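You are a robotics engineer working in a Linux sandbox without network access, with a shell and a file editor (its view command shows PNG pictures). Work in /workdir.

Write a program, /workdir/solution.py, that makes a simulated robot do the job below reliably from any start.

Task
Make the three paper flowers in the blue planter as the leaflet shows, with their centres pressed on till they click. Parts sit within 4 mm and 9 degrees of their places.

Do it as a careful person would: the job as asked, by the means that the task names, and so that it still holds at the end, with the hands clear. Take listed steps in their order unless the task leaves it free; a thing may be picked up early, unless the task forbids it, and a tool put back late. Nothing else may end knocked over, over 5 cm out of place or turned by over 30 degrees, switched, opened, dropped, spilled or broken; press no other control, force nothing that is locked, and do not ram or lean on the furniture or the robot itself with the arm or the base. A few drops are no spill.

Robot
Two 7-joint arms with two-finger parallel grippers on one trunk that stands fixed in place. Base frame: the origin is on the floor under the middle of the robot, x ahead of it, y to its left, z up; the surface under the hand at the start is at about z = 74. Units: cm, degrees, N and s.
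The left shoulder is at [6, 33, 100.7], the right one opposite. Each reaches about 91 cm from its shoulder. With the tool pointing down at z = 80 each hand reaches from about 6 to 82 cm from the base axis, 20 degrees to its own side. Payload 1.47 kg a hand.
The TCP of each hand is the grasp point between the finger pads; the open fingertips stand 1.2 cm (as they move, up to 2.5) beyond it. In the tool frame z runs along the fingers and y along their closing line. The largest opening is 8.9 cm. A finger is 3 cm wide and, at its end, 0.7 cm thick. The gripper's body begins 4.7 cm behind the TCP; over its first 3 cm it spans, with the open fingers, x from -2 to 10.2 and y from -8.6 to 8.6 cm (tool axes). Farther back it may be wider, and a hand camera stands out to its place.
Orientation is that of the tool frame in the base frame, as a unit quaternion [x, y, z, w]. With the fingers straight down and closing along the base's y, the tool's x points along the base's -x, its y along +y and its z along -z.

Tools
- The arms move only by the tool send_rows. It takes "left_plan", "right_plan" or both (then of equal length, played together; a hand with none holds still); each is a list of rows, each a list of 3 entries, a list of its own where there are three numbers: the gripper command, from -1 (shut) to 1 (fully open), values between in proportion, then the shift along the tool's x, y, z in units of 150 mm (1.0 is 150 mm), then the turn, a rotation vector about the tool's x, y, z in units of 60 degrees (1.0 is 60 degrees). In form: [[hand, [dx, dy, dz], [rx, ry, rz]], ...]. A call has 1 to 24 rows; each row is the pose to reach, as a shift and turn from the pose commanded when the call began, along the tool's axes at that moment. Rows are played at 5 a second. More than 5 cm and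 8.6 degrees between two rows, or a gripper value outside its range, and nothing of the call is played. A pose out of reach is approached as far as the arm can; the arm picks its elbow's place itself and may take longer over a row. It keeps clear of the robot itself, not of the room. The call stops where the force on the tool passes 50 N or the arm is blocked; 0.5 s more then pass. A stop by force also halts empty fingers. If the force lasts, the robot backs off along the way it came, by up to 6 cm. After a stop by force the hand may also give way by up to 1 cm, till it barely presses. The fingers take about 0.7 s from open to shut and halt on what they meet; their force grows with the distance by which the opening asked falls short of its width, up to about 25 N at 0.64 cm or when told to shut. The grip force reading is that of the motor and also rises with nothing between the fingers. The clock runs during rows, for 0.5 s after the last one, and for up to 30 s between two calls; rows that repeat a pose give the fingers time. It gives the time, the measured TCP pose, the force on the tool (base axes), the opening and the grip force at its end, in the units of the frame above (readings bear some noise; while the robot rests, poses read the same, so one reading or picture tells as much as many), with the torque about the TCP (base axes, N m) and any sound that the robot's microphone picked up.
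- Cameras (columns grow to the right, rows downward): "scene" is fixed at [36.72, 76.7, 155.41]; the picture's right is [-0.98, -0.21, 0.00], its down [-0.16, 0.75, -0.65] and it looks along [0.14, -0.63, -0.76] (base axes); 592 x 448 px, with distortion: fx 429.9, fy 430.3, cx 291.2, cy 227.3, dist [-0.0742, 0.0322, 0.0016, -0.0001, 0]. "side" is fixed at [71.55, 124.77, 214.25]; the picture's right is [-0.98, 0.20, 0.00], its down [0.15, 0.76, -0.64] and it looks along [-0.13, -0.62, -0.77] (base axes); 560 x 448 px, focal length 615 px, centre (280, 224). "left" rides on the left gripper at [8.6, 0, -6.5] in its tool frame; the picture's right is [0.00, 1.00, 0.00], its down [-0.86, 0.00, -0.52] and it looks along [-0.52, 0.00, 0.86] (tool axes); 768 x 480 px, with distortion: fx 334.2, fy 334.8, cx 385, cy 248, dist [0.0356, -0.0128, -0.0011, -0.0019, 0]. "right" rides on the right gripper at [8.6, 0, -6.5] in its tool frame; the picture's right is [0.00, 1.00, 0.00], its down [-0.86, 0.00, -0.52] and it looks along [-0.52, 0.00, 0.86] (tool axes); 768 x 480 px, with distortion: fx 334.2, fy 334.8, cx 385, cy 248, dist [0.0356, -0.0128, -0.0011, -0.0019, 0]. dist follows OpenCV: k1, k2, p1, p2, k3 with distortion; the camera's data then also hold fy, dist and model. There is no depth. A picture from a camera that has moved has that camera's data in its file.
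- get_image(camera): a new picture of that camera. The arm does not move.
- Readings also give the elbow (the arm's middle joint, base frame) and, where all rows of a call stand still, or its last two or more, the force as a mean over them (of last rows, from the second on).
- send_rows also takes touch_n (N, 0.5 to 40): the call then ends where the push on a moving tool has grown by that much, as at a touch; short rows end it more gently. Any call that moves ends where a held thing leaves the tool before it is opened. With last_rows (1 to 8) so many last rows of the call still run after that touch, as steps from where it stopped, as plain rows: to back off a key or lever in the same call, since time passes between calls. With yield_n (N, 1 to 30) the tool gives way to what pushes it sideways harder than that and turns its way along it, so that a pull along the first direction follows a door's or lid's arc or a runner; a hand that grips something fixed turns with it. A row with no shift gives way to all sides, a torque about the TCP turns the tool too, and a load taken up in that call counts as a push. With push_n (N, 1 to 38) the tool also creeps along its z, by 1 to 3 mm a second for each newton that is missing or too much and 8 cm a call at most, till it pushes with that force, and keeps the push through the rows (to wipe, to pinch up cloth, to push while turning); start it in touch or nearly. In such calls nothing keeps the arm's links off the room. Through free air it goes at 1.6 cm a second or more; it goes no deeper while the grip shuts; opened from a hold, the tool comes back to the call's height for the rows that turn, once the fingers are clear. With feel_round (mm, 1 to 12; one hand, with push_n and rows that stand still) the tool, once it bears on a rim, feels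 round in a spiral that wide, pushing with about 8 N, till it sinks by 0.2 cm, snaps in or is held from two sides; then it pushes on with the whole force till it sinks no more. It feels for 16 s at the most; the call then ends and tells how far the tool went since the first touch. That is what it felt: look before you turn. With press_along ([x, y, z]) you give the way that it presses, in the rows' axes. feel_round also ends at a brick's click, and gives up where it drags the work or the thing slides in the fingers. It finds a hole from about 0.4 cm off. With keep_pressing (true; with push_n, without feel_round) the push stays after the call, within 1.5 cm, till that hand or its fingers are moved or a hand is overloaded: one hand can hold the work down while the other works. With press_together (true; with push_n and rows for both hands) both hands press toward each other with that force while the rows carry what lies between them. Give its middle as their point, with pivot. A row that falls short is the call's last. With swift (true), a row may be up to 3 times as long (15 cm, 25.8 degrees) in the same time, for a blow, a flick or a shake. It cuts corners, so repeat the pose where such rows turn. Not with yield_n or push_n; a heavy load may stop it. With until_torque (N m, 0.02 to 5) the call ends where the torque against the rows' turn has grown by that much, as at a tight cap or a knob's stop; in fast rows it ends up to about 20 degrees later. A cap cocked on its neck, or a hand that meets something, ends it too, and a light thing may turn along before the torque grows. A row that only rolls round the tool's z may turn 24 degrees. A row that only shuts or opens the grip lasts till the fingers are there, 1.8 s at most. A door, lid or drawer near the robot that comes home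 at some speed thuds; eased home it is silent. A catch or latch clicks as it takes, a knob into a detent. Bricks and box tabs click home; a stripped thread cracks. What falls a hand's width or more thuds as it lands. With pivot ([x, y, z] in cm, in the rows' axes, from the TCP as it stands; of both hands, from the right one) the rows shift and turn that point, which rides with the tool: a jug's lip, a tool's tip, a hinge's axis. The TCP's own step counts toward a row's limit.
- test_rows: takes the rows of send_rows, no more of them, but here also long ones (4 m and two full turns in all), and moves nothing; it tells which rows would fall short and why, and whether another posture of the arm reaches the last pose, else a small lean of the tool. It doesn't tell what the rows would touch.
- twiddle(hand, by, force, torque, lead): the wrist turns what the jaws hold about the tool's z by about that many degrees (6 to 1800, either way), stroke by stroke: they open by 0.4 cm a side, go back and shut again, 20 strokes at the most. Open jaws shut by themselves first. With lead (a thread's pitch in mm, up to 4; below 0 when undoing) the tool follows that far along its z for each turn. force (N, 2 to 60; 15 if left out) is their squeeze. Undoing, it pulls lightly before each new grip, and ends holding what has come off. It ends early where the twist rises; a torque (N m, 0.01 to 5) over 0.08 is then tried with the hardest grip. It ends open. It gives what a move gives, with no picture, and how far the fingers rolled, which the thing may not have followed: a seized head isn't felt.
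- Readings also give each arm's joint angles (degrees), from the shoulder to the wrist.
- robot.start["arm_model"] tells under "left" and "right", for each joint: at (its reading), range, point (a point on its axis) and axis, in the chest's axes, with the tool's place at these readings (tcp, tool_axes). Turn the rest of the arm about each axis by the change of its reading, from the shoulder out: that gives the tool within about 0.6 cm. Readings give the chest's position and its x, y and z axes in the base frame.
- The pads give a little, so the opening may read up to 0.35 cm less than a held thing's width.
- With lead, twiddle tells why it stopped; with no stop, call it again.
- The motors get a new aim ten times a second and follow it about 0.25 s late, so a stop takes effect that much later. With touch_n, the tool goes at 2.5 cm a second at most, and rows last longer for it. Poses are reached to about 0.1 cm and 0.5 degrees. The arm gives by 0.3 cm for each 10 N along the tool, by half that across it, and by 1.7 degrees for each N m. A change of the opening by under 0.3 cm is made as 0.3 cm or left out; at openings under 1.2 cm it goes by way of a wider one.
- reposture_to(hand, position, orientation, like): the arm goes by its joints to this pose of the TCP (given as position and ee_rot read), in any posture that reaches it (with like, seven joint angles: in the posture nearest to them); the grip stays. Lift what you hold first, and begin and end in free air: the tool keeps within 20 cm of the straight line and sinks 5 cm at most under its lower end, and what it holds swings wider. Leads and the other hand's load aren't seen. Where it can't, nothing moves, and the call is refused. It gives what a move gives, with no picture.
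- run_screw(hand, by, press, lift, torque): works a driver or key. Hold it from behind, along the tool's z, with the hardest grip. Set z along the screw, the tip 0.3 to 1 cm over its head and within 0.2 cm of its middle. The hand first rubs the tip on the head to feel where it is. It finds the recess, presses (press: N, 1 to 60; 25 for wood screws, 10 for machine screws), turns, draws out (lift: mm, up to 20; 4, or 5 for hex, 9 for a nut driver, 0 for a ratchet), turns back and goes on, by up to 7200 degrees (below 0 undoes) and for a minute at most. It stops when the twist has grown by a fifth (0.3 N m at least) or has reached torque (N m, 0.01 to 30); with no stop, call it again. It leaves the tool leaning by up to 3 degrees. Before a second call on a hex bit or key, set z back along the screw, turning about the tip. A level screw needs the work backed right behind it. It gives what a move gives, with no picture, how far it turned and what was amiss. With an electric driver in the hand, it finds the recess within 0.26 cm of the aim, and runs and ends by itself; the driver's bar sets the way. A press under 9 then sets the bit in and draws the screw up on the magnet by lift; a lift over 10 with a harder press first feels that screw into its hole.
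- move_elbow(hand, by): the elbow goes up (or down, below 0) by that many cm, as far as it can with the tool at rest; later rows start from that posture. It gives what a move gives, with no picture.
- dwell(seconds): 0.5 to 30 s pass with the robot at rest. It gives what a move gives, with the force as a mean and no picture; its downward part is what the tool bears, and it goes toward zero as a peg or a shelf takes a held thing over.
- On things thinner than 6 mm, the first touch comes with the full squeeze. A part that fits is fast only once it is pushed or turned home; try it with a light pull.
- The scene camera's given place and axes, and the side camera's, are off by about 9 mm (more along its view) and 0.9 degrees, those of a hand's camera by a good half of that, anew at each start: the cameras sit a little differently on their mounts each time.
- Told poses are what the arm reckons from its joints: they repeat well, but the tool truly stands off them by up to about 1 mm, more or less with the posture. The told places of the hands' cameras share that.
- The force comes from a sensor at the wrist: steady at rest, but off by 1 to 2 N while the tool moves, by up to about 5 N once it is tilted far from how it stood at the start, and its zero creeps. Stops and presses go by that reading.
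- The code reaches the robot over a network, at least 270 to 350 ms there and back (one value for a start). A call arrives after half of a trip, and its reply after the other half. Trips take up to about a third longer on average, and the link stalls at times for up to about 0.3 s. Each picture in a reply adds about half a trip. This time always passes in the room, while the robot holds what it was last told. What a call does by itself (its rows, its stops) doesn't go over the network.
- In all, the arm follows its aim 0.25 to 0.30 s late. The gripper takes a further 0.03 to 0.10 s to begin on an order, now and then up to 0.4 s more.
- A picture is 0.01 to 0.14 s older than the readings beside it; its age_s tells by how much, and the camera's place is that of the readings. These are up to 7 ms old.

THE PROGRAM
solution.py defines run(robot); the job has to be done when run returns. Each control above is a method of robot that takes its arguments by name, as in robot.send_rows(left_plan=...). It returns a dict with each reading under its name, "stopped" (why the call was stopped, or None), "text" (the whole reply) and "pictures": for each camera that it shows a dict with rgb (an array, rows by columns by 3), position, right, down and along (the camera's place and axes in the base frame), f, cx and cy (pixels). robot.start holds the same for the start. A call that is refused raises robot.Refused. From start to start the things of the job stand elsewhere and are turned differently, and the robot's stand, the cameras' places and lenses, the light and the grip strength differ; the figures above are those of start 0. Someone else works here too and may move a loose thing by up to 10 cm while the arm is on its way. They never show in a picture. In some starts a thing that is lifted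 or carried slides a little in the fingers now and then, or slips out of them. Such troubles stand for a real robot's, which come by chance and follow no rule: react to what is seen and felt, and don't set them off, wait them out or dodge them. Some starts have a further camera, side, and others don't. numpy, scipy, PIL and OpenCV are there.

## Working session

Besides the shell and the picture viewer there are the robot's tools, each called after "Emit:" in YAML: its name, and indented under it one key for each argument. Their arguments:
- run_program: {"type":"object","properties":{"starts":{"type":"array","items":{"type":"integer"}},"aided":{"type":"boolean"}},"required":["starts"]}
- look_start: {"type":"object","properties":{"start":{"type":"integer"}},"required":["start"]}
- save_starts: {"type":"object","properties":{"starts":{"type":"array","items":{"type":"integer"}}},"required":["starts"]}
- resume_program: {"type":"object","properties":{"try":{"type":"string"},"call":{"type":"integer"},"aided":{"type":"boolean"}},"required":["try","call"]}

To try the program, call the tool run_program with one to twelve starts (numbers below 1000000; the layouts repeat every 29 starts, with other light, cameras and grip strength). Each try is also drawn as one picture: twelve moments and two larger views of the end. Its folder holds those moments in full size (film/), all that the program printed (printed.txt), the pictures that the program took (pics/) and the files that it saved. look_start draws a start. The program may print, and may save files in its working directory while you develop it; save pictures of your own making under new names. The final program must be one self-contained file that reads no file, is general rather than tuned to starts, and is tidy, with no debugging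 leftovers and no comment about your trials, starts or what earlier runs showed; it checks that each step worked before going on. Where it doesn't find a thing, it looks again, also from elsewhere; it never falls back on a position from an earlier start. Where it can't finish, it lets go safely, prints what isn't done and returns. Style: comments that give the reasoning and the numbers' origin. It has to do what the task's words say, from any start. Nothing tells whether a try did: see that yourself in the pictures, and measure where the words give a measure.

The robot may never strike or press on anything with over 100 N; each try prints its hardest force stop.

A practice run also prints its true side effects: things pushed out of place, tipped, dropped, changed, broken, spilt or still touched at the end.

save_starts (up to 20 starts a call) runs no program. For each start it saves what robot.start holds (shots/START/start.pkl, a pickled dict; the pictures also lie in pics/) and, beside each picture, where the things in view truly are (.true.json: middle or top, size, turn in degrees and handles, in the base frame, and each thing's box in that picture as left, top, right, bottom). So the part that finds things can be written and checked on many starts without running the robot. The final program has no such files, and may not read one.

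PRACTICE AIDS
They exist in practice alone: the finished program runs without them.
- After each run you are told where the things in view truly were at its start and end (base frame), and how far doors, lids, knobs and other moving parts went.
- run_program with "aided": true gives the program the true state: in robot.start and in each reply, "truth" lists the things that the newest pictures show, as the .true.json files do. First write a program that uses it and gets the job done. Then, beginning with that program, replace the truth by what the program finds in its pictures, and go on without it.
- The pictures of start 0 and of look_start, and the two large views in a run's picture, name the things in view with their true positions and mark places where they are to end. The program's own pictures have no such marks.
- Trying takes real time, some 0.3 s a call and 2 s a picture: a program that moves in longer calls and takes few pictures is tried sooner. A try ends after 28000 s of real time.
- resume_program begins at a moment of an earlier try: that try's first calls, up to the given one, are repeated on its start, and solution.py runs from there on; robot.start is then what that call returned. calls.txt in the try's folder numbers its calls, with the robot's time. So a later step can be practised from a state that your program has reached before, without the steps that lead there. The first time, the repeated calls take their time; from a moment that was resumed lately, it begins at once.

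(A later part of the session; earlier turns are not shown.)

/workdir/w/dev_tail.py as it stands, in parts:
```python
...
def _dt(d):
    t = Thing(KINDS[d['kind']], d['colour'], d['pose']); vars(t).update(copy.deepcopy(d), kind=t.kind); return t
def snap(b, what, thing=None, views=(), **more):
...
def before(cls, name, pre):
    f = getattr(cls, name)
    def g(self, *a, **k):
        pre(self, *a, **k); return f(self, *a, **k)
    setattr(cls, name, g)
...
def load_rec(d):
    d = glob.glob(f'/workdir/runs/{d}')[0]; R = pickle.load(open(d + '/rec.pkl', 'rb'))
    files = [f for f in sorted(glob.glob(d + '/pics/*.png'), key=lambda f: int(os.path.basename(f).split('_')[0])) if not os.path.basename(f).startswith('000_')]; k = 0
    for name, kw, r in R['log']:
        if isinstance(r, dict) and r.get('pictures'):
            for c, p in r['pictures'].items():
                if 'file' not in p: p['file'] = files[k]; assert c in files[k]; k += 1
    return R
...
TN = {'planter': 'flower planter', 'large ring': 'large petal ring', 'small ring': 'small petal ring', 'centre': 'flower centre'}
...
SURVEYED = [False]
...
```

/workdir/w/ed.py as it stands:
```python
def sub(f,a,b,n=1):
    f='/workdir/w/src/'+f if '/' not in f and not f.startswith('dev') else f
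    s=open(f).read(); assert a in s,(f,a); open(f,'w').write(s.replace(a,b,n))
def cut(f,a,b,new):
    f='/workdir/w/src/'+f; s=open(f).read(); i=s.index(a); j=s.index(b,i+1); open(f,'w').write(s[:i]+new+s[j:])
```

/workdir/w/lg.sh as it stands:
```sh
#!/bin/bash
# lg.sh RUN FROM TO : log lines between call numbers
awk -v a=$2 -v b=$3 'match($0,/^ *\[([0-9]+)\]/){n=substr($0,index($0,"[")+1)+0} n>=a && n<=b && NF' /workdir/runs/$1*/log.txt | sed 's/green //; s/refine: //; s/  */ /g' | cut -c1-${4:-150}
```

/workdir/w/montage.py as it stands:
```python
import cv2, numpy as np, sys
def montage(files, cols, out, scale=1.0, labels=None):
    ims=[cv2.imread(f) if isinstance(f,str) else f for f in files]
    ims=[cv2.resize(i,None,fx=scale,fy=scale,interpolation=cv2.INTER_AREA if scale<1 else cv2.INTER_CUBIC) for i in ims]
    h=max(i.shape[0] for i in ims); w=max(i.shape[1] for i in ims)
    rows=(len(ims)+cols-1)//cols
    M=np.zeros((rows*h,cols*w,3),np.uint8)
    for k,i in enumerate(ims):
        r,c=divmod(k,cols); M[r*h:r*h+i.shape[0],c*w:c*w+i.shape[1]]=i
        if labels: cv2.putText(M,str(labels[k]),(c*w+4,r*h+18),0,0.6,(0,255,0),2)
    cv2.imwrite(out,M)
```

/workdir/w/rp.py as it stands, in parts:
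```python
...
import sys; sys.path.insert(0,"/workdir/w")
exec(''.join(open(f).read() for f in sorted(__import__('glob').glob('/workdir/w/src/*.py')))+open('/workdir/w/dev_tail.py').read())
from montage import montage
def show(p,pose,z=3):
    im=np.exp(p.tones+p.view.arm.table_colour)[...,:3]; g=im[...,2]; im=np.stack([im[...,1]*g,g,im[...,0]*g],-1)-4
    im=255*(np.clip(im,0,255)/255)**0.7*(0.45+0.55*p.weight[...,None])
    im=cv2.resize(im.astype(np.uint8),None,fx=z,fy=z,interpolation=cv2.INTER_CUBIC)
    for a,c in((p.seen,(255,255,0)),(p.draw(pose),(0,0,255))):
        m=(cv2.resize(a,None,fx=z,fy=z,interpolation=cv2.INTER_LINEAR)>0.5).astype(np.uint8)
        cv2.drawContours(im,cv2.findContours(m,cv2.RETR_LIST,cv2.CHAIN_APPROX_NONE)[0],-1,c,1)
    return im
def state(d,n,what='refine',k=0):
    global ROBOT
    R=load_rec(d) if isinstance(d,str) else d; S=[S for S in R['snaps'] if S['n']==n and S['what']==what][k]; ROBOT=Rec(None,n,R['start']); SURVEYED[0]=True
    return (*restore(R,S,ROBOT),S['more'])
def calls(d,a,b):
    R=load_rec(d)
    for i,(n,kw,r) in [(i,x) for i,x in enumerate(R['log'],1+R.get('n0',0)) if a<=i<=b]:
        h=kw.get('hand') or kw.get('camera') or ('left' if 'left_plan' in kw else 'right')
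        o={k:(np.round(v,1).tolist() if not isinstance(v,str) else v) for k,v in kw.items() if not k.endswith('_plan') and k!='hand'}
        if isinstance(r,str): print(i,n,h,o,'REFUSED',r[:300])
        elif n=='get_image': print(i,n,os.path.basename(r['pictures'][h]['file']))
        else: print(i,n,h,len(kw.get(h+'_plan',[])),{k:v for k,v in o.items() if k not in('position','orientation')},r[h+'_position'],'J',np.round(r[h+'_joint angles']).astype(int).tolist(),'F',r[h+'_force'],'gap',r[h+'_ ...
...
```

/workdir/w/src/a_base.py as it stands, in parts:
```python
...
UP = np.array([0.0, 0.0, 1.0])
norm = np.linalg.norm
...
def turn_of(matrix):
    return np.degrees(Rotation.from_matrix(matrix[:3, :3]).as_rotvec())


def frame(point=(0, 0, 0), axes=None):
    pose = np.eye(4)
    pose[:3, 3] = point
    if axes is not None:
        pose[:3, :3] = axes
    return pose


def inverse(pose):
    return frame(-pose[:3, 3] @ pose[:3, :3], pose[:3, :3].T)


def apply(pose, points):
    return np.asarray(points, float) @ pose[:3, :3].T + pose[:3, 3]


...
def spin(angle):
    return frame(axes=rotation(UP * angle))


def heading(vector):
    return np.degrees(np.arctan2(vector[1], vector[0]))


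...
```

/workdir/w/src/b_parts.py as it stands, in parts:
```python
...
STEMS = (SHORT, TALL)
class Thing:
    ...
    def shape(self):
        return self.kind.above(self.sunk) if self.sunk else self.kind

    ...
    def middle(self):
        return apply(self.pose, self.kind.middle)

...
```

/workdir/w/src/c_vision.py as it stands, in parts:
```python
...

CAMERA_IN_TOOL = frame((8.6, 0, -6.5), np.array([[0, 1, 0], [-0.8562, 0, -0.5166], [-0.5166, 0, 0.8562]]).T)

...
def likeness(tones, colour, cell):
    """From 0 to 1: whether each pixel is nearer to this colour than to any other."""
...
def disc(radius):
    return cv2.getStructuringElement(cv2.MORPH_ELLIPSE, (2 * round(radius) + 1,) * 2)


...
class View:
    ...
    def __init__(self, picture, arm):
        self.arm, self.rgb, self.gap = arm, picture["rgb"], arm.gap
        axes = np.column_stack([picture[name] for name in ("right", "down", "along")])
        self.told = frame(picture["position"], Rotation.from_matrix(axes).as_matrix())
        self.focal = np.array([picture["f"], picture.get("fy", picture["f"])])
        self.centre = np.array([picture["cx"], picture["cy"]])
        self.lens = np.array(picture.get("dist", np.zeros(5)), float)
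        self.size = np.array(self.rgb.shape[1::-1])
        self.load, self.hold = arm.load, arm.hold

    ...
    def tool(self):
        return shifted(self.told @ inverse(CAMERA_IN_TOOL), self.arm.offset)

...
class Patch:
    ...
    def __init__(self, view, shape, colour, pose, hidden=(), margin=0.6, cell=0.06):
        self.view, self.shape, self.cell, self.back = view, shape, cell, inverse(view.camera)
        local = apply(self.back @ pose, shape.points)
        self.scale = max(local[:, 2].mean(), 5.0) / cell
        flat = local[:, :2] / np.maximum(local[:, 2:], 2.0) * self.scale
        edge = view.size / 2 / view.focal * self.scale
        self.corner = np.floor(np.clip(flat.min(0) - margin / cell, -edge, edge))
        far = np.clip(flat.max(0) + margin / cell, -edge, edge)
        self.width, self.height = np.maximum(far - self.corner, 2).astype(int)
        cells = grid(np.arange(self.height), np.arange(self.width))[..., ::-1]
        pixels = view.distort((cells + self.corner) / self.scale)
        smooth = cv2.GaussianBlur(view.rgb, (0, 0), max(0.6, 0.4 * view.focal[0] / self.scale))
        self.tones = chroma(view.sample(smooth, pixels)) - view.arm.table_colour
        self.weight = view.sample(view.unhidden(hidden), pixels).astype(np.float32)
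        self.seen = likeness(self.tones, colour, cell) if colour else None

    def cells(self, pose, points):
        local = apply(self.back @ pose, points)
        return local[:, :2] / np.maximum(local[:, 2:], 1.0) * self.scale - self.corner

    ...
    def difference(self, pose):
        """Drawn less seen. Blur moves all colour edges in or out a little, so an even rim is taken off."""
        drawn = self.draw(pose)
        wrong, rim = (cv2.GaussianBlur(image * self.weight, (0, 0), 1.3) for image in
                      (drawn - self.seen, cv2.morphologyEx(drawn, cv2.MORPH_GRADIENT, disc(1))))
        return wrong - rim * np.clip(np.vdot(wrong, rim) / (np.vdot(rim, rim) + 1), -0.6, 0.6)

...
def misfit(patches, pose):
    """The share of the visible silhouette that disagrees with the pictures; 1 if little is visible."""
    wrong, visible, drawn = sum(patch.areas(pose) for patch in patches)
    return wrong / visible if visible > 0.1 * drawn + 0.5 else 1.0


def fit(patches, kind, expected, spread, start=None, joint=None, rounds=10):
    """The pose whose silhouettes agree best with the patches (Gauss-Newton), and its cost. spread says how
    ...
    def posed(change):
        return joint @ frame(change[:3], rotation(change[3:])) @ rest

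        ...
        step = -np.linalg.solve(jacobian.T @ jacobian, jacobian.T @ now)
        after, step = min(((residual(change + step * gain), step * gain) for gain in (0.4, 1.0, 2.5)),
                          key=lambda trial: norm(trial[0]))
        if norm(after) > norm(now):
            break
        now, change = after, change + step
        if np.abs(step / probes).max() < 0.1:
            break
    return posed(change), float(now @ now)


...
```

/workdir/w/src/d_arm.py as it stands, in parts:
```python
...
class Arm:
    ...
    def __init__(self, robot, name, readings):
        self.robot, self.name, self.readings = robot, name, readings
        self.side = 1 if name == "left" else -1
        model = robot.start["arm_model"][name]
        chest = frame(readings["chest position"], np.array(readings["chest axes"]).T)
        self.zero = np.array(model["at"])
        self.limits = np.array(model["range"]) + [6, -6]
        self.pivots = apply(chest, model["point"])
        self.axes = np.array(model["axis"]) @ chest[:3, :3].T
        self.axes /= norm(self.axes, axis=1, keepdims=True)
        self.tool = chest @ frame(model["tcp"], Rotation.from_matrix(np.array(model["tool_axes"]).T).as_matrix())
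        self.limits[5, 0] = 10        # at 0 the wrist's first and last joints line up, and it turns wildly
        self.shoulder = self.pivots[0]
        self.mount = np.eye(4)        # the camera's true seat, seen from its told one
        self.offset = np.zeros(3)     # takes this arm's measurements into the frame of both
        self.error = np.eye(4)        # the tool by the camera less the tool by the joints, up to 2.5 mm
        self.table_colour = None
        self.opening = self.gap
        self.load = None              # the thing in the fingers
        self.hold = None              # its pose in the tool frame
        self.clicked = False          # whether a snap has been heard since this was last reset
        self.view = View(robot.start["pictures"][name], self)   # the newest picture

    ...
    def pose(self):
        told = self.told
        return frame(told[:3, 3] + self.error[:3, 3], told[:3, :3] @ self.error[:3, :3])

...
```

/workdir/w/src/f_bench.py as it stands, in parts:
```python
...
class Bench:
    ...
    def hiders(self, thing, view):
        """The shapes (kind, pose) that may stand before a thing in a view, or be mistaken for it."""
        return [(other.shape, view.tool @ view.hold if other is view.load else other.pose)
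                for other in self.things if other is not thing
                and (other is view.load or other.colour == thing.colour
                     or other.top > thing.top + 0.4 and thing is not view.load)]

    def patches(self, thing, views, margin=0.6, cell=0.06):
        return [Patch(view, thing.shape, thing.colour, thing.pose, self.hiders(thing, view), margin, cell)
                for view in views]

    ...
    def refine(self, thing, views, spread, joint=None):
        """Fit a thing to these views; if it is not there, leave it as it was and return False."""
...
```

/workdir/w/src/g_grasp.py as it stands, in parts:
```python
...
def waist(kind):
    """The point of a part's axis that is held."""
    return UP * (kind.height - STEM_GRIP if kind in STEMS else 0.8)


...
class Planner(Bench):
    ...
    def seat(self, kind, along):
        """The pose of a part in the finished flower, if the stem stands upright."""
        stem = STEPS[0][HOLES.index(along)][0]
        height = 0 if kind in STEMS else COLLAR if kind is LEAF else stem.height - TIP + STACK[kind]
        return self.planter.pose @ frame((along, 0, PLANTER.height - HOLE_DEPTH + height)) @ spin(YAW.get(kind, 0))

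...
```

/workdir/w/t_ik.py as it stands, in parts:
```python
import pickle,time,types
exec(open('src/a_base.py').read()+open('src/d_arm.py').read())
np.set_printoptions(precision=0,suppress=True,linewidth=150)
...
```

```bash
cd /workdir/w; ./lg.sh 024 432 529 | grep -v choose; ./lg.sh 024 580 594;  ./lg.sh 024 638 690 | grep -v choose
```

```text
[437] 2v white small ring [ 70.42 -10.35 74.84] y40 t0 mf 0.01 | err [ 0.02 -0.05 0.09] yaw -1 tilt 0
[439] 1v white small ring [ 70.42 -10.35 74.84] y40 t0 mf 0.04 | err [ 0.02 -0.05 0.09] yaw -1 tilt 0
[443] take: gap 1.48 above plan -0.05 F [ 1.1 -0.5 1.4]
[445] 1v white small ring [ 70.38 -10.41 77.73] y40 t2 mf 0.07 | err [-0.01 -0.09 -0.12] yaw 0 tilt 0
[445] check_hold: waist [-1.3 0.02 2.42] lean -40.5 roll -0.1 gap 1.48
[449] 2v pink large ring [56.31 2.85 85.8 ] y-42 t1 mf 0.06 | err [ 0.02 -0.06 0.11] yaw -0 tilt 0
[449] find_way_in: entry [56.31 2.86 88.8 ] less hole [-0.05 0.06] axis [-0. 0.01 1. ]
[449] 1v white small ring [50.64 -2.57 89.58] y93 t0 mf 0.04 | err [ 0.04 -0.07 0.03] yaw 0 tilt 2
[449] check_hold: waist [-1.26 0.04 2.35] lean -40.2 roll -0.2 gap 1.48
[451] 1v white small ring [56.26 2.9 91.33] y93 t1 mf 0.04 | err [ 0.06 -0.11 -0.02] yaw 0 tilt 2
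[451] check_hold: waist [-1.27 0.03 2.35] lean -39.0 roll -0.2 gap 1.48
[453] 1v white small ring [56.32 2.86 89.61] y93 t1 mf 0.03 | err [ 0.02 -0.05 0.06] yaw 0 tilt 0
[453] check_hold: waist [-1.24 0.03 2.32] lean -38.0 roll -0.2 gap 1.48
[457] slide: gone 1.91/1.95 F [ 1.2 -0.6 2.8]
[463] 2v white small ring [56.31 2.88 86.94] y96 t1 mf 0.04 | err [ 0.01 -0.02 0.08] yaw -0 tilt 0
[463] inspect: white small ring errors [0.09 0.09 1.96] clock 808.8 cpu 62
[469] 2v white small ring [ 78.92 -14.45 74.81] y51 t0 mf 0.01 | err [ 0.01 -0.05 0.06] yaw -0 tilt 0
[471] 1v white small ring [ 78.89 -14.45 74.81] y51 t0 mf 0.02 | err [-0.01 -0.05 0.06] yaw -0 tilt 0
[475] take: gap 1.6 above plan 0.05 F [ 1.1 -0.4 1.5]
[477] 1v white small ring [ 78.8 -14.53 77.69] y52 t4 mf 0.14 | err [-0.05 -0.13 -0.07] yaw 1 tilt 0
[477] 1v white small ring [ 78.63 -14.54 77.41] y53 t9 mf 0.14 | err [-0.18 -0.12 -0.35] yaw 2 tilt 0
[477] check_hold: waist [-1.4 0.03 2.44] lean -29.4 roll -0.4 gap 1.6
[485] 2v pink large ring [55.16 20.31 85.74] y-40 t2 mf 0.06 | err [-0.04 -0.01 0.05] yaw 1 tilt 0
[485] find_way_in: entry [55.14 20.28 88.8 ] less hole [-0.11 -0.09] axis [-0.01 -0.01 1. ]
[485] 1v white small ring [48.55 15.01 93.27] y154 t3 mf 0.00 | err [-0.04 -0.13 -0.08] yaw 1 tilt 4
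[485] check_hold: waist [-1.41 0.03 2.44] lean -26.0 roll -0.5 gap 1.6
[487] 1v white small ring [55.14 20.29 91.39] y154 t2 mf 0.02 | err [ 0.04 -0.13 0.14] yaw -0 tilt 2
[487] check_hold: waist [-1.35 0.05 2.32] lean -24.7 roll -0.5 gap 1.6
[489] 1v white small ring [55.17 20.34 89.71] y154 t1 mf 0.03 | err [ 0.06 -0.06 0.15] yaw 1 tilt 1
[489] check_hold: waist [-1.32 0.06 2.31] lean -25.1 roll -0.8 gap 1.6
[493] slide: gone 1.76/1.95 F [ 1.1 -0.7 2.5]
[500] 2v white small ring [55.22 20.33 86.96] y153 t0 mf 0.03 | err [ 0.02 -0.07 0.1 ] yaw -0 tilt 0
[500] inspect: white small ring errors [ 0.11 0.05 -0.92] clock 870.0 cpu 65
[507] 2v orange small ring [ 57.02 -10.26 74.84] y51 t0 mf 0.06 | err [ 0.02 -0.06 0.09] yaw 0 tilt 0
[510] 1v orange small ring [ 56.99 -10.24 74.83] y51 t0 mf 0.06 | err [-0.01 -0.04 0.08] yaw 0 tilt 0
[514] take: gap 1.6 above plan 0.05 F [ 1.2 -0.6 1.4]
[516] 1v orange small ring [ 56.97 -10.27 77.65] y51 t7 mf 0.17 | err [ 0.03 -0.11 -0.1 ] yaw -0 tilt 0
[516] 1v orange small ring [ 56.93 -10.3 77.61] y51 t13 mf 0.17 | err [ 0.04 -0.1 -0.16] yaw 0 tilt 0
[516] check_hold: waist [-1.3 0.02 2.59] lean -44.9 roll 0.1 gap 1.6
[522] 2v purple large ring [55.84 11.6 89.8 ] y-42 t2 mf 0.06 | err [ 0.01 -0.1 0.11] yaw -0 tilt 0
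[522] find_way_in: entry [55.82 11.6 92.8 ] less hole [0.02 0.02] axis [0. 0. 1.]
[522] 1v orange small ring [49.18 7.2 93. ] y93 t8 mf 0.26 | err [-0.02 -0.01 -0.15] yaw -1 tilt 7
[522] 1v orange small ring [49.18 7.18 93. ] y93 t9 mf 0.26 | err [ 0. -0.02 -0.16] yaw -1 tilt 7
[522] check_hold: waist [-1.3 -0. 2.67] lean -52.8 roll 0.3 gap 1.6
[524] 1v orange small ring [55.83 11.63 95.35] y94 t1 mf 0.27 | err [ 0.03 0.04 -0.1 ] yaw -1 tilt 15
[524] 1v orange small ring [55.81 11.63 95.31] y94 t4 mf 0.27 | err [ 0.05 0.04 -0.14] yaw -1 tilt 15
[524] check_hold: waist [-1.24 0.03 2.63] lean -53.9 roll 1.1 gap 1.6
[526] 1v orange small ring [55.85 11.51 93.61] y94 t0 mf 0.28 | err [ 0.06 0.01 -0.14] yaw -1 tilt 16
[526] 1v orange small ring [55.85 11.52 93.53] y94 t2 mf 0.29 | err [ 0.06 0. -0.22] yaw -1 tilt 16
[526] check_hold: waist [-1.25 0.03 2.62] lean -53.5 roll 1.4 gap 1.6
[529] slide: gone 0.95/1.95 F [ 0.8 -0.7 2.5]
 [582] REFUSED reposture_to it found no way there; nothing moved [ 51. 7. -1. 117. -76. 19. 88.] [ 21. 16. 10. 99. 60. 47. -94.]
[588] 2v purple large ring [55.8 11.59 89.98] y-45 t9 mf 0.14 | err [-0.05 -0.09 0.21] yaw 2 tilt 0
[588] find_way_in: entry [55.76 11.52 92.8 ] less hole [-0.05 -0.06] axis [-0. -0. 1.]
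[588] 1v orange small ring [48.25 3.98 90.54] y35 t0 mf 0.22 | err [ 0.05 -0.11 0.08] yaw -0 tilt 9
[588] 1v orange small ring [48.25 3.97 90.51] y35 t2 mf 0.22 | err [ 0.04 -0.11 0.04] yaw -0 tilt 9
[588] check_hold: waist [-1.21 0.04 2.47] lean -53.3 roll 1.1 gap 1.55
[590] 1v orange small ring [55.73 11.51 95.36] y33 t1 mf 0.27 | err [ 0.13 -0.1 0.18] yaw -1 tilt 9
[590] 1v orange small ring [55.71 11.52 95.48] y33 t2 mf 0.26 | err [ 0.13 -0.1 0.3 ] yaw -1 tilt 9
[590] check_hold: waist [-1.1 0.06 2.43] lean -52.9 roll 1.2 gap 1.55
[592] 1v orange small ring [55.77 11.54 93.62] y32 t1 mf 0.27 | err [ 0.08 -0.06 0.28] yaw -3 tilt 9
[592] 1v orange small ring [55.76 11.54 93.61] y32 t2 mf 0.27 | err [ 0.08 -0.06 0.26] yaw -3 tilt 9
[592] check_hold: waist [-1.04 0.06 2.36] lean -53.3 roll 1.5 gap 1.55
[645] 2v purple large ring [55.55 11.48 90.62] y-50 t24 mf 0.25 | err [-0.3 -0.24 0.66] yaw -0 tilt 1
[645] find_way_in: entry [55.39 11.37 92.8 ] less hole [-0.42 -0.21] axis [-0.03 -0.01 1. ]
[645] 1v FAILED orange small ring [47.92 4.23 90.47] y33 t0 mf 0.34 | err [ 0.02 -0.07 0.23] yaw -11 tilt 5
[645] 1v FAILED orange small ring [47.92 4.23 90.47] y33 t0 mf 0.35 | err [ 0.02 -0.07 0.23] yaw -11 tilt 5
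Trying again: the orange small ring is not seen in the fingers.
[654] 2v orange small ring [38.11 -0.11 74.03] y-13 t0 mf 0.09 | err [ 0.01 -0.11 0.08] yaw 0 tilt 0
[654] lay_down: done
[661] 2v orange small ring [38.16 -0.06 74.08] y-13 t1 mf 0.08 | err [ 0.05 -0.06 0.13] yaw 0 tilt 0
[663] 1v orange small ring [38.16 -0.06 74.08] y-13 t1 mf 0.11 | err [ 0.05 -0.07 0.13] yaw 0 tilt 0
[667] take: gap 1.48 above plan -0.08 F [ 0.1 -0.2 0.1]
[669] 1v orange small ring [38.08 0.04 77.02] y-13 t4 mf 0.23 | err [-0.01 -0.01 -0.03] yaw -3 tilt 0
[669] 1v orange small ring [38.06 0.2 76.73] y-13 t7 mf 0.22 | err [-0.03 0.12 -0.32] yaw -3 tilt 0
[669] check_hold: waist [-1.39 0.09 2.44] lean -29.2 roll 0.0 gap 1.48
[674] 2v FAILED purple large ring [55.55 11.48 90.62] y-50 t24 mf 0.45 | err [-0.3 -0.24 0.66] yaw -0 tilt 1
Trying again: the purple large ring is not where it was.
[685] 2v orange small ring [38.12 -0.06 74.07] y-24 t1 mf 0.07 | err [ 0.1 -0.06 0.12] yaw 1 tilt 0
[685] lay_down: done
[690] 2v orange small ring [38.1 -0.08 73.99] y-25 t0 mf 0.09 | err [ 0.1 -0.08 0.04] yaw 0 tilt 0
```

```bash
cd /workdir/w; cat >> rp.py <<'EOF'
def fits(run,ns,f='a.png',z=3,redo=True):
    R=load_rec(run); ims=[]
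    for n in ns:
        job,t,v,m=state(R,n)
        if redo: job.refine(t,v,m['spread'],m['joint'])
        ims+=[show(p,t.pose,z) for p in job.patches(t,v)]
    H=max(i.shape[0] for i in ims); W=max(i.shape[1] for i in ims); c=min(4,len(ims)); ims+= [ims[0]*0]*(-len(ims)%c)
    ims=[np.pad(i,((0,H-i.shape[0]),(0,W-i.shape[1]),(0,0))) for i in ims]
    cv2.imwrite(f,np.vstack([np.hstack(ims[i:i+c]) for i in range(0,len(ims),c)]))
EOF
cat > /tmp/q.py <<'EOF'
exec(open('/workdir/w/rp.py').read())
fits('024_start2',[477,516,522,526,588,669],z=2)
EOF
python /tmp/q.py >/dev/null
```

```text
(no output)
```

View /workdir/w/a.png

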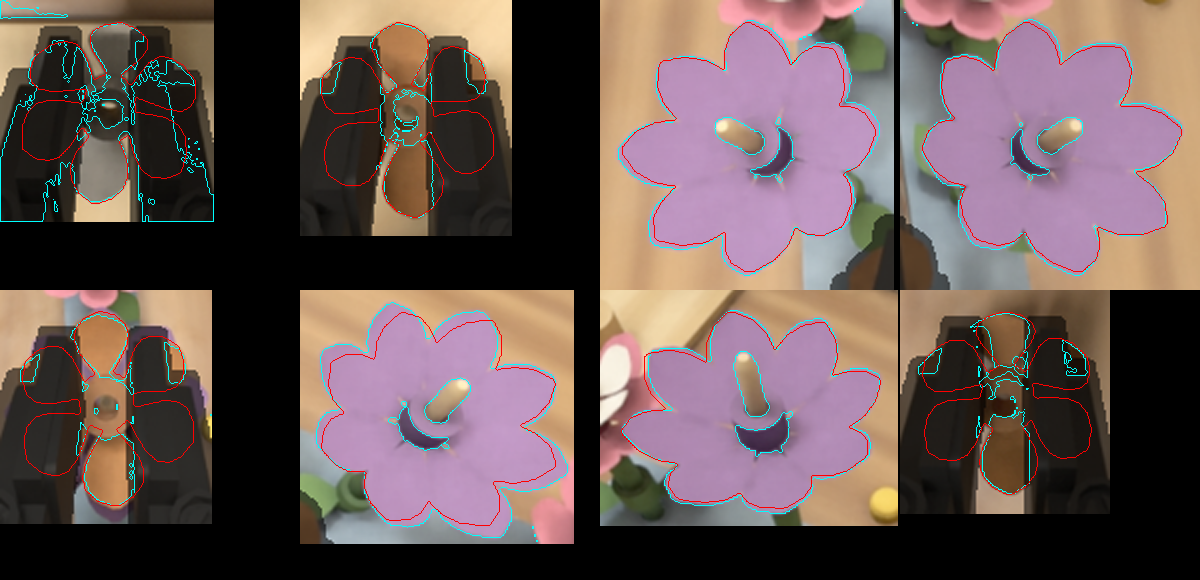

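```bash
cd /workdir/w; cat > /tmp/q.py <<'EOF'
exec(open('/workdir/w/rp.py').read())
calls('024_start2',580,588)
R=load_rec('024_start2')
for n in (588,645,522,485):
    job,t,v,m=state(R,n)
    for view in v:
        t.pose=job.seat(t.kind,t.flower); job.refine(t,[view],np.array([.5,.5,.02,.1,.1,5])); r=R['log'][view.n-1][2]
        print(n,view.n,r['pictures'][view.arm.name].get('age_s'),R['log'][view.n-2][0],t.pose[:3,3],t.misfit,[(u['centre'],u['tilt']) for u in r['truth'] if 'large' in u['name'] and norm(np.array(u['centre'])-t.middle)<2])
EOF
python /tmp/q.py | grep -v refine:
```

```text
580 send_rows right 2 {} [55.63, 10.43, 95.24] J [22, 23, 12, 104, 68, 40, -107] F [0.8, -0.7, 1.3] gap 1.55  
581 send_rows right 6 {} [55.71, 10.15, 98.64] J [21, 20, 11, 103, 65, 42, -102] F [0.9, -0.8, 1.2] gap 1.55  
582 send_rows right 3 {} [55.7, 10.2, 104.69] J [21, 16, 10, 99, 60, 47, -94] F [1.4, -0.7, 1.2] gap 1.55  
583 reposture_to right 0 {'like': [36.1, 11.8, 4.9, 108.1, -8.4, 33.1, -2.7]} [54.17, 7.24, 99.42] J [37, 12, 4, 108, -8, 33, -3] F [1.2, -0.9, 1.1] gap 1.55  
584 reposture_to right 0 {'like': [50.7, 7.2, -0.8, 117.1, -76.3, 19.3, 88.5]} [47.1, 14.49, 101.6] J [52, 7, -3, 117, -76, 19, 88] F [1.3, -0.6, 1.2] gap 1.55  
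585 send_rows right 3 {} [47.27, 14.48, 95.6] J [53, 13, -4, 117, -93, 18, 107] F [1.0, -0.6, 1.3] gap 1.55  
586 get_image 644_right.png
587 send_rows right 5 {} [47.07, 3.52, 93.77] J [47, 2, -7, 130, -118, 12, 124] F [1.1, -0.1, 1.2] gap 1.55  
588 get_image 646_right.png
588 586 0.036 send_rows [55.84 11.54 89.72] 0.049569845 [([55.8, 11.6, 90.4], 0)]
588 588 0.023 send_rows [55.85 11.57 89.7 ] 0.075648375 [([55.8, 11.6, 90.4], 0)]
645 643 0.029 send_rows [55.7  11.54 89.71] 0.04621779 [([55.7, 11.6, 90.4], 1)]
645 645 0.04 send_rows [55.71 11.58 89.7 ] 0.07742092 [([55.7, 11.6, 90.4], 1)]
522 520 0.033 send_rows [55.81 11.61 89.71] 0.043828532 [([55.8, 11.7, 90.4], 0)]
522 522 0.036 send_rows [55.82 11.62 89.7 ] 0.038849216 [([55.8, 11.7, 90.4], 0)]
485 481 0.022 send_rows [55.16 20.29 85.69] 0.032888435 [([55.2, 20.3, 86.4], 0)]
485 485 0.022 send_rows [55.15 20.28 85.71] 0.03378699 [([55.2, 20.3, 86.4], 0)]
```

```bash
cd /workdir/w; cat > /tmp/q.py <<'EOF'
exec(open('/workdir/w/rp.py').read())
R=load_rec('024_start2')
job,t,v,m=state(R,588); before=t.pose; ims=[]
for margin,cell in ((1.5,.12),(.6,.06)):
    P=job.patches(t,v,margin,cell)
    cost=lambda p:[round(float(((q.difference(p)*30*q.cell)**2).sum())) for q in P]
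    print('start',cost(t.pose),'before',cost(before))
    t.pose,c=fit(P,t.kind,before,m['spread'],t.pose,None); print(t.pose[:3,3],t.tilt,c,cost(t.pose))
    ims+=[cv2.resize(show(p,t.pose,2),(300,300)) for p in P]
print([ (str(o), ) for o in job.things if o is v[0].load], [len(job.hiders(t,w)) for w in v])
cv2.imwrite('a.png',np.hstack(ims))
EOF
python /tmp/q.py | grep -v refine:
```

```text
start [2013, 2399] before [2013, 2399]
[55.78 11.59 89.97] 7.993752581820548 3563.307018109698 [2001, 1548]
start [3419, 2181] before [3251, 3716]
[55.8  11.59 89.98] 8.607555123896132 5503.288526724938 [3442, 2045]
[('orange small ring',)] [1, 1]
```

View /workdir/w/a.png

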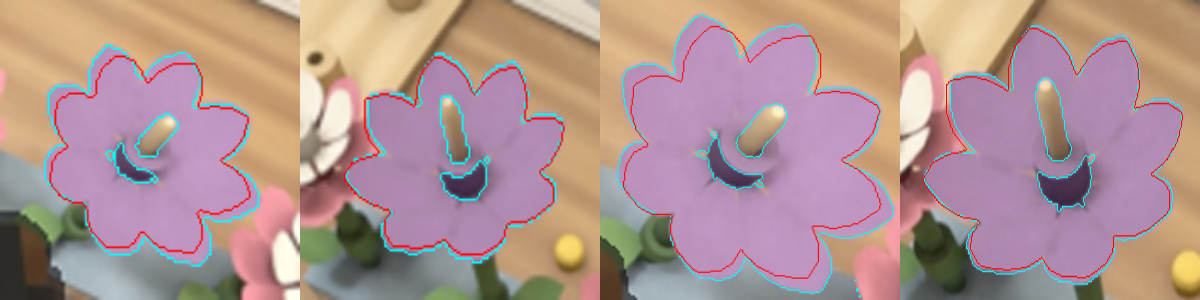

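```bash
cd /workdir/w; cat > /tmp/q.py <<'EOF'
exec(open('/workdir/w/rp.py').read())
R=load_rec('024_start2')
for n in (522,588,645):
    job,t,v,m=state(R,n)
    for view in v:
        t.pose=job.seat(t.kind,t.flower); job.refine(t,[view],np.array([.5,.5,.02,.1,.1,5])); r=R['log'][view.n-1][2]
        print(n,view.n,round(heading(t.pose[:,0]),1),[(u['centre'],u['tilt'],u['yaw']) for u in r['truth'] if norm(np.array(u['centre'][:2])-t.middle[:2])<2])
calls('024_start2',640,645)
for i in range(522,646):
    r=R['log'][i-1][2]
    if R['log'][i-1][0]=='get_image': print(i,[u['yaw'] for u in r['truth'] if 'large' in u['name'] and norm(np.array(u['centre'][:2])-t.middle[:2])<2],end=' ')
EOF
python /tmp/q.py | grep -v refine:
```

```text
522 520 93.1 [([55.8, 11.6, 76.3], 0, -86.0), ([55.8, 11.7, 84.0], 0, 68.0), ([55.8, 11.7, 90.4], 0, 48.0), ([55.8, 11.6, 81.2], 0, -50.0)]
522 522 93.0 [([55.8, 11.6, 76.3], 0, -86.0), ([55.8, 11.7, 84.0], 0, 68.0), ([55.8, 11.7, 90.4], 0, 48.0), ([55.8, 11.6, 81.2], 0, -50.0)]
588 586 88.4 [([55.8, 11.6, 76.3], 0, -86.0), ([55.8, 11.6, 84.0], 0, 64.0), ([55.8, 11.6, 90.4], 0, 43.0), ([55.8, 11.6, 81.2], 0, -55.0)]
588 588 88.3 [([55.8, 11.6, 76.3], 0, -86.0), ([55.8, 11.6, 84.0], 0, 64.0), ([55.8, 11.6, 90.4], 0, 43.0), ([55.8, 11.6, 81.2], 0, -55.0)]
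645 643 85.4 [([55.8, 11.6, 76.3], 0, -86.0), ([55.7, 11.6, 84.0], 1, 63.0), ([55.7, 11.6, 90.4], 1, 40.0), ([55.8, 11.6, 81.2], 1, -57.0)]
645 645 85.5 [([55.8, 11.6, 76.3], 0, -86.0), ([55.7, 11.6, 84.0], 1, 63.0), ([55.7, 11.6, 90.4], 1, 40.0), ([55.8, 11.6, 81.2], 1, -57.0)]
640 send_rows right 2 {} [54.54, 11.12, 100.74] J [42, 13, -3, 112, -77, 11, 83] F [1.1, 0.0, 1.1] gap 1.55  
641 reposture_to right 0 {'like': [49.7, 9.8, -0.9, 118.0, -86.2, 18.2, 98.2]} [47.44, 13.62, 97.95] J [49, 10, 0, 118, -86, 18, 98] F [1.2, -0.8, 0.7] gap 1.53  
642 send_rows right 2 {} [47.5, 13.72, 95.0] J [49, 13, 0, 117, -94, 18, 106] F [1.2, -0.4, 0.9] gap 1.53  
643 get_image 702_right.png
644 send_rows right 5 {} [46.74, 3.76, 93.41] J [44, 3, -3, 131, -117, 13, 124] F [1.2, -0.2, 1.1] gap 1.53  
645 get_image 704_right.png
522 [48.0] 524 [48.0] 526 [48.0] 586 [43.0] 588 [43.0] 590 [43.0] 592 [43.0] 643 [40.0] 645 [40.0] 
```

```bash
cd /workdir/w; cat > /tmp/p.py <<'EOF'
exec(open('/workdir/w/ed.py').read())
sub('c_vision.py','''        self.seen = likeness(self.tones, colour, cell) if colour else None
''','''        self.seen = likeness(self.tones, colour, cell) if colour else None
        if shape.folds:   # the bore, a peg in it and the hub's shaded side are not drawn
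            inside = ndimage.binary_fill_holes(self.seen > 0.5).astype(np.uint8)
            self.seen = np.maximum(self.seen, cv2.erode(inside, disc(2)))
''')
EOF
python /tmp/p.py; cat > /tmp/q.py <<'EOF'
exec(open('/workdir/w/rp.py').read())
R=load_rec('024_start2')
job,t,v,m=state(R,588); before=t.pose; ims=[]; true=job.seat(t.kind,0)@spin(-5.3)
for margin,cell in ((1.5,.12),(.6,.06)):
    P=job.patches(t,v,margin,cell)
    cost=lambda p:[round(float(((q.difference(p)*30*q.cell)**2).sum())) for q in P]
    print('start',cost(t.pose),'true',cost(true))
    t.pose,c=fit(P,t.kind,before,m['spread'],t.pose,None); print(t.pose[:3,3],t.tilt,heading(t.pose[:,0]),c,cost(t.pose))
EOF
python /tmp/q.py | grep -v refine:
```

```text
start [1084, 1119] true [88, 79]
[55.79 11.58 89.94] 7.286332976418266 -44.61308420323153 1337.9002739089017 [1034, 291]
start [2260, 614] true [186, 150]
[55.8  11.57 90.  ] 8.264250408736114 -45.36068136408259 2662.8966893479487 [2248, 400]
```

```bash
cd /workdir/w; cat > /tmp/q.py <<'EOF'
exec(open('/workdir/w/rp.py').read())
R=load_rec('024_start2')
job,t,v,m=state(R,588); before=t.pose; ims=[]; true=job.seat(t.kind,0)@spin(-5.3)
print(before, true, m['spread'])
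P=job.patches(t,v,1.5,.12)
cost=lambda p:[round(float(((q.difference(p)*30*q.cell)**2).sum())) for q in P]
for a in range(0,-8,-1): print(a,cost(before@spin(a)))
for r in range(1,11):
    p,c=fit(P,t.kind,before,m['spread'],before,None,rounds=r); print(r,p[:3,3],turn_of(inverse(before)@p),round(c))
EOF
python /tmp/q.py | grep -v refine:
```

```text
[[ 0.74  0.64 -0.03 55.84]
 [-0.67  0.71  0.   11.6 ]
 [ 0.02  0.02  0.95 89.8 ]
 [ 0.    0.    0.    1.  ]] [[ 0.03 -1.    0.   55.81]
 [ 1.    0.03  0.   11.58]
 [ 0.    0.    1.   89.7 ]
 [ 0.    0.    0.    1.  ]] [0.4 0.4 0.3 2.  2.  8. ]
0 [1084, 1119]
-1 [812, 800]
-2 [557, 579]
-3 [415, 361]
-4 [333, 251]
-5 [345, 169]
-6 [426, 181]
-7 [596, 243]
1 [55.83 11.58 89.85] [ 3.67  1.98 -1.87] 1779
2 [55.79 11.58 89.94] [ 5.5   4.05 -2.79] 1338
3 [55.79 11.58 89.94] [ 5.5   4.05 -2.79] 1338
4 [55.79 11.58 89.94] [ 5.5   4.05 -2.79] 1338
5 [55.79 11.58 89.94] [ 5.5   4.05 -2.79] 1338
6 [55.79 11.58 89.94] [ 5.5   4.05 -2.79] 1338
7 [55.79 11.58 89.94] [ 5.5   4.05 -2.79] 1338
8 [55.79 11.58 89.94] [ 5.5   4.05 -2.79] 1338
9 [55.79 11.58 89.94] [ 5.5   4.05 -2.79] 1338
10 [55.79 11.58 89.94] [ 5.5   4.05 -2.79] 1338
```

```bash
cd /workdir/w; cat > /tmp/p.py <<'EOF'
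exec(open('/workdir/w/ed.py').read())
sub('a_base.py','''    pose = np.eye(4)
    pose[:3, 3] = point''','''    pose = np.eye(4)
    pose[:3, 3] = point''')
sub('a_base.py','''def inverse(pose):''','''def rigid(pose):
    """The pose with its axes made square again, so that rounding errors cannot grow."""
    return frame(pose[:3, 3], Rotation.from_matrix(pose[:3, :3]).as_matrix())


def inverse(pose):''')
sub('c_vision.py','''CAMERA_IN_TOOL = frame((8.6, 0, -6.5), np.array([[0, 1, 0], [-0.8562, 0, -0.5166], [-0.5166, 0, 0.8562]]).T)''',
'''CAMERA_IN_TOOL = rigid(frame((8.6, 0, -6.5), np.array([[0, 1, 0], [-0.8562, 0, -0.5166], [-0.5166, 0, 0.8562]]).T))''')
sub('c_vision.py','''frame(picture["position"], Rotation.from_matrix(axes).as_matrix())''','''rigid(frame(picture["position"], axes))''')
sub('c_vision.py','''    return posed(change), float''','''    return rigid(posed(change)), float''')
sub('d_arm.py','''chest @ frame(model["tcp"], Rotation.from_matrix(np.array(model["tool_axes"]).T).as_matrix())''','''rigid(chest @ frame(model["tcp"], np.array(model["tool_axes"]).T))''')
sub('dev_tail.py',"vars(t).update(copy.deepcopy(d), kind=t.kind); return t","vars(t).update(copy.deepcopy(d), kind=t.kind, pose=rigid(d['pose'])); return t")
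EOF
python /tmp/p.py; cat > /tmp/q.py <<'EOF'
exec(open('/workdir/w/rp.py').read())
# in-hand fits from the grasp-time hold, tight and wide
R=load_rec('024_start2'); first={}
for S in R['snaps']:
    if S['what']!='refine' or len(S['views'])!=1 or S['views'][0][3] is None or S['views'][0][3]!=S['thing']: continue
    if (S['n'],) in first: continue
    first[S['n'],]=1
    job,t,v,m=state(R,S['n']); view=v[0]
    if t.kind in STEMS: continue
    T=R['log'][view.n-1][2]['truth']; prev=first.get('n',0); 
    if any(F['what']=='fetch' and prev<F['n']<S['n'] for F in R['snaps']): hold=rigid(view.hold); print()
    first['n']=S['n']
    believed,jaws=view.tool@hold,view.tool[:3,1]
    across=np.cross(jaws,believed[:3,2]); across/=norm(across)
    joint=frame(apply(believed,waist(t.kind)),np.column_stack([across,np.cross(believed[:3,2],across),believed[:3,2]]))
    s=f'{S["n"]} {t}'
    u=min([u for u in T if u['name']==TN.get(t.kind.name,t.kind.name)],key=lambda u:norm(t.middle-u['centre']))
    err=lambda p: np.round((apply(p,UP*u['size'][2]/2)-u['centre'])@joint[:3,:3],2)
    t.pose=believed; s+=f' tilt {u["tilt"]} | {err(believed)} t{t.tilt:.0f} {misfit(job.patches(t,v),believed):.2f}'
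    for sp in ([.1,.08,.04,.2,.3,3],[.5,.3,.3,1,6,16]):
        t.pose=believed; SURVEYED[0]=False; job.refine(t,v,np.array(sp),joint); s+=f' | {err(t.pose)} t{t.tilt:.0f} {t.misfit:.2f}'
    print(s.replace('  ',' '))
EOF
python /tmp/q.py | head -64
```

```text
192 green leaf pair tilt 0 | [-0.05 0.08 -0.1 ] t1 0.03 | [-0.09 0.15 -0.1 ] t1 0.00 | [-0.11 0.15 -0.03] t4 0.00
204 green leaf pair tilt 2 | [ 0.05 -0.02 -0.12] t1 0.01 | [ 0.03 0.  -0.12] t1 0.00 | [ 0.01 0.01 -0.03] t0 0.00
206 green leaf pair tilt 3 | [ 0.01 -0.08 -0.14] t3 0.01 | [-0.01 -0.06 -0.11] t3 0.00 | [-0.03 -0.06 -0.11] t1 0.00

235 green leaf pair tilt 0 | [ 0.07 0.05 -0.04] t0 0.10 | [-0.07 0.07 -0.03] t0 0.00 | [-0.09 0.06 0.09] t0 0.00
245 green leaf pair tilt 1 | [ 0.08 0.08 -0.04] t1 0.10 | [-0.07 0.1 -0.03] t1 0.00 | [-0.08 0.11 0.07] t0 0.00
247 green leaf pair tilt 1 | [ 0.06 0.02 -0.01] t1 0.10 | [-0.08 0.04 -0. ] t1 0.00 | [-0.1  0.06 0.05] t2 0.00

273 green leaf pair tilt 21 | [-0.03 0.01 -0.07] t19 0.02 | [-0.05 0.02 -0.02] t20 0.01 | [-0.08 0.03 0.22] t24 0.00

299 green leaf pair tilt 0 | [-0.03 0.07 -0.08] t0 0.02 | [ 0.02 0.09 -0.08] t0 0.00 | [ 0.02 0.09 -0.06] t1 0.00
309 green leaf pair tilt 0 | [-0.12 0.02 -0.07] t1 0.01 | [-0.09 0.04 -0.06] t0 0.00 | [-0.08 0.03 -0. ] t1 0.00
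311 green leaf pair tilt 0 | [-0.05 -0.  -0.06] t1 0.01 | [-0.02 0.03 -0.05] t1 0.00 | [-0.02 0.01 0.03] t1 0.00

341 pink large ring tilt 0 | [ 0.02 -0.  -0.02] t0 0.00 | [ 0.04 0.02 -0.02] t0 0.00 | [ 0.04 0.02 -0.03] t1 0.00
350 pink large ring tilt 0 | [0.04 0.03 0.03] t0 0.00 | [0.05 0.05 0.02] t0 0.00 | [0.05 0.05 0.04] t1 0.00
352 pink large ring tilt 2 | [0.02 0.04 0.07] t2 0.00 | [0.03 0.07 0.06] t2 0.00 | [0.03 0.07 0.08] t1 0.00

376 pink large ring tilt 1 | [-0.01 0.02 -0.07] t1 0.13 | [ 0.02 0.03 -0.06] t1 0.12 | [ 0.01 0.04 -0.06] t1 0.12
385 pink large ring tilt 2 | [-0.1  0.04 -0.12] t3 0.05 | [-0.09 0.06 -0.07] t2 0.09 | [-0.13 0.06 -0.02] t1 0.10
387 pink large ring tilt 2 | [-0.06 0.05 -0.05] t3 0.02 | [-0.04 0.07 -0.03] t2 0.00 | [-0.07 0.07 0.03] t1 0.00

411 purple large ring tilt 0 | [-0.09 0.11 -0.04] t0 0.15 | [-0.06 0.13 -0.02] t0 0.14 | [-0.07 0.12 0.02] t1 0.14
419 purple large ring tilt 1 | [-0.12 -0.03 -0.01] t1 0.12 | [-0.05 -0.  -0.01] t1 0.11 | [-0.08 -0.  0.04] t1 0.10
421 purple large ring tilt 1 | [-0.12 -0.07 -0.03] t1 0.13 | [-0.04 -0.04 -0.06] t1 0.12 | [-0.05 -0.04 -0.03] t1 0.12

445 white small ring tilt 0 | [0.04 0.04 0.02] t0 0.01 | [ 0.06 0.07 -0.03] t0 0.01 | [ 0.07 0.07 -0.1 ] t3 0.00
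449 pink large ring tilt 0 | [4.47 6.48 4.21] t2 0.97 | [4.47 6.48 4.21] t2 1.00 | [4.47 6.48 4.21] t2 1.00
451 white small ring tilt 2 | [0.08 0.01 0.04] t2 0.01 | [0.12 0.05 0.02] t2 0.00 | [0.11 0.05 0.09] t5 0.00
453 white small ring tilt 0 | [ 0.02 -0.03 0.07] t0 0.01 | [0.06 0.02 0.04] t0 0.00 | [0.05 0.02 0.13] t4 0.00

477 white small ring tilt 0 | [-0.07 0.1  0.02] t1 0.08 | [0.34 0.27 0.53] t2 0.19 | [ 0.04 0.13 -0.04] t4 0.03
485 pink large ring tilt 0 | [9.51 3.77 8.77] t5 0.91 | [9.51 3.77 8.77] t5 1.00 | [9.51 3.77 8.77] t5 1.00
487 white small ring tilt 2 | [ 0.03 -0.05 0.1 ] t2 0.07 | [0.12 0.  0.13] t2 0.01 | [0.07 0.01 0.27] t4 0.01
489 white small ring tilt 1 | [-0.02 -0.02 0.09] t1 0.07 | [0.09 0.03 0.12] t1 0.02 | [0.03 0.06 0.25] t2 0.02

516 orange small ring tilt 0 | [0.09 0.08 0.07] t0 0.18 | [0.05 0.1 0.07] t0 0.16 | [ 0.05 0.1 -0.14] t10 0.17
522 purple large ring tilt 0 | [4.37 6.47 4.11] t7 0.96 | [4.37 6.47 4.11] t7 1.00 | [4.37 6.47 4.11] t7 0.88
524 orange small ring tilt 15 | [0.08 0.  0.05] t15 0.30 | [0.02 0.03 0. ] t14 0.28 | [ 0.01 0.03 -0.19] t1 0.26
526 orange small ring tilt 16 | [0.11 0.03 0.02] t16 0.30 | [0.05 0.05 0.02] t15 0.29 | [ 0.09 0.03 -0.3 ] t5 0.29
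588 purple large ring tilt 0 | [ 4.09 -6.34 4.13] t16 0.97 | [ 4.09 -6.34 4.13] t16 0.94 | [ 4.09 -6.34 4.13] t16 0.86
590 orange small ring tilt 9 | [-0.04 0.09 0.06] t15 0.30 | [-0.04 0.14 0.14] t15 0.28 | [-0.1  0.14 0.15] t1 0.25
592 orange small ring tilt 9 | [-0.03 0.04 0.06] t15 0.27 | [-0.02 0.09 0.13] t15 0.25 | [-0.05 0.09 0.02] t2 0.22
645 purple large ring tilt 1 | [ 4.38 -5.45 3.52] t15 0.97 | [ 4.38 -5.45 3.52] t15 0.94 | [ 4.38 -5.45 3.52] t15 0.87

669 orange small ring tilt 0 | [-0.12 -0.08 0.19] t0 0.27 | [-0.09 0.02 0.18] t1 0.23 | [ 0.1  0.06 -0.27] t6 0.24

703 orange small ring tilt 0 | [-0.12 -0.1  0.02] t0 0.24 | [-0.12 -0.12 0.04] t0 0.23 | [-0.02 -0.13 -0.24] t5 0.21

737 orange small ring tilt 0 | [0.01 0.01 0.03] t0 0.23 | [0.04 0.  0.01] t0 0.23 | [-0.03 0.01 0.18] t2 0.21

784 orange small ring tilt 0 | [0.09 0.04 0.08] t1 0.10 | [0.07 0.02 0.08] t0 0.10 | [-0.02 0.02 0.29] t3 0.02
```

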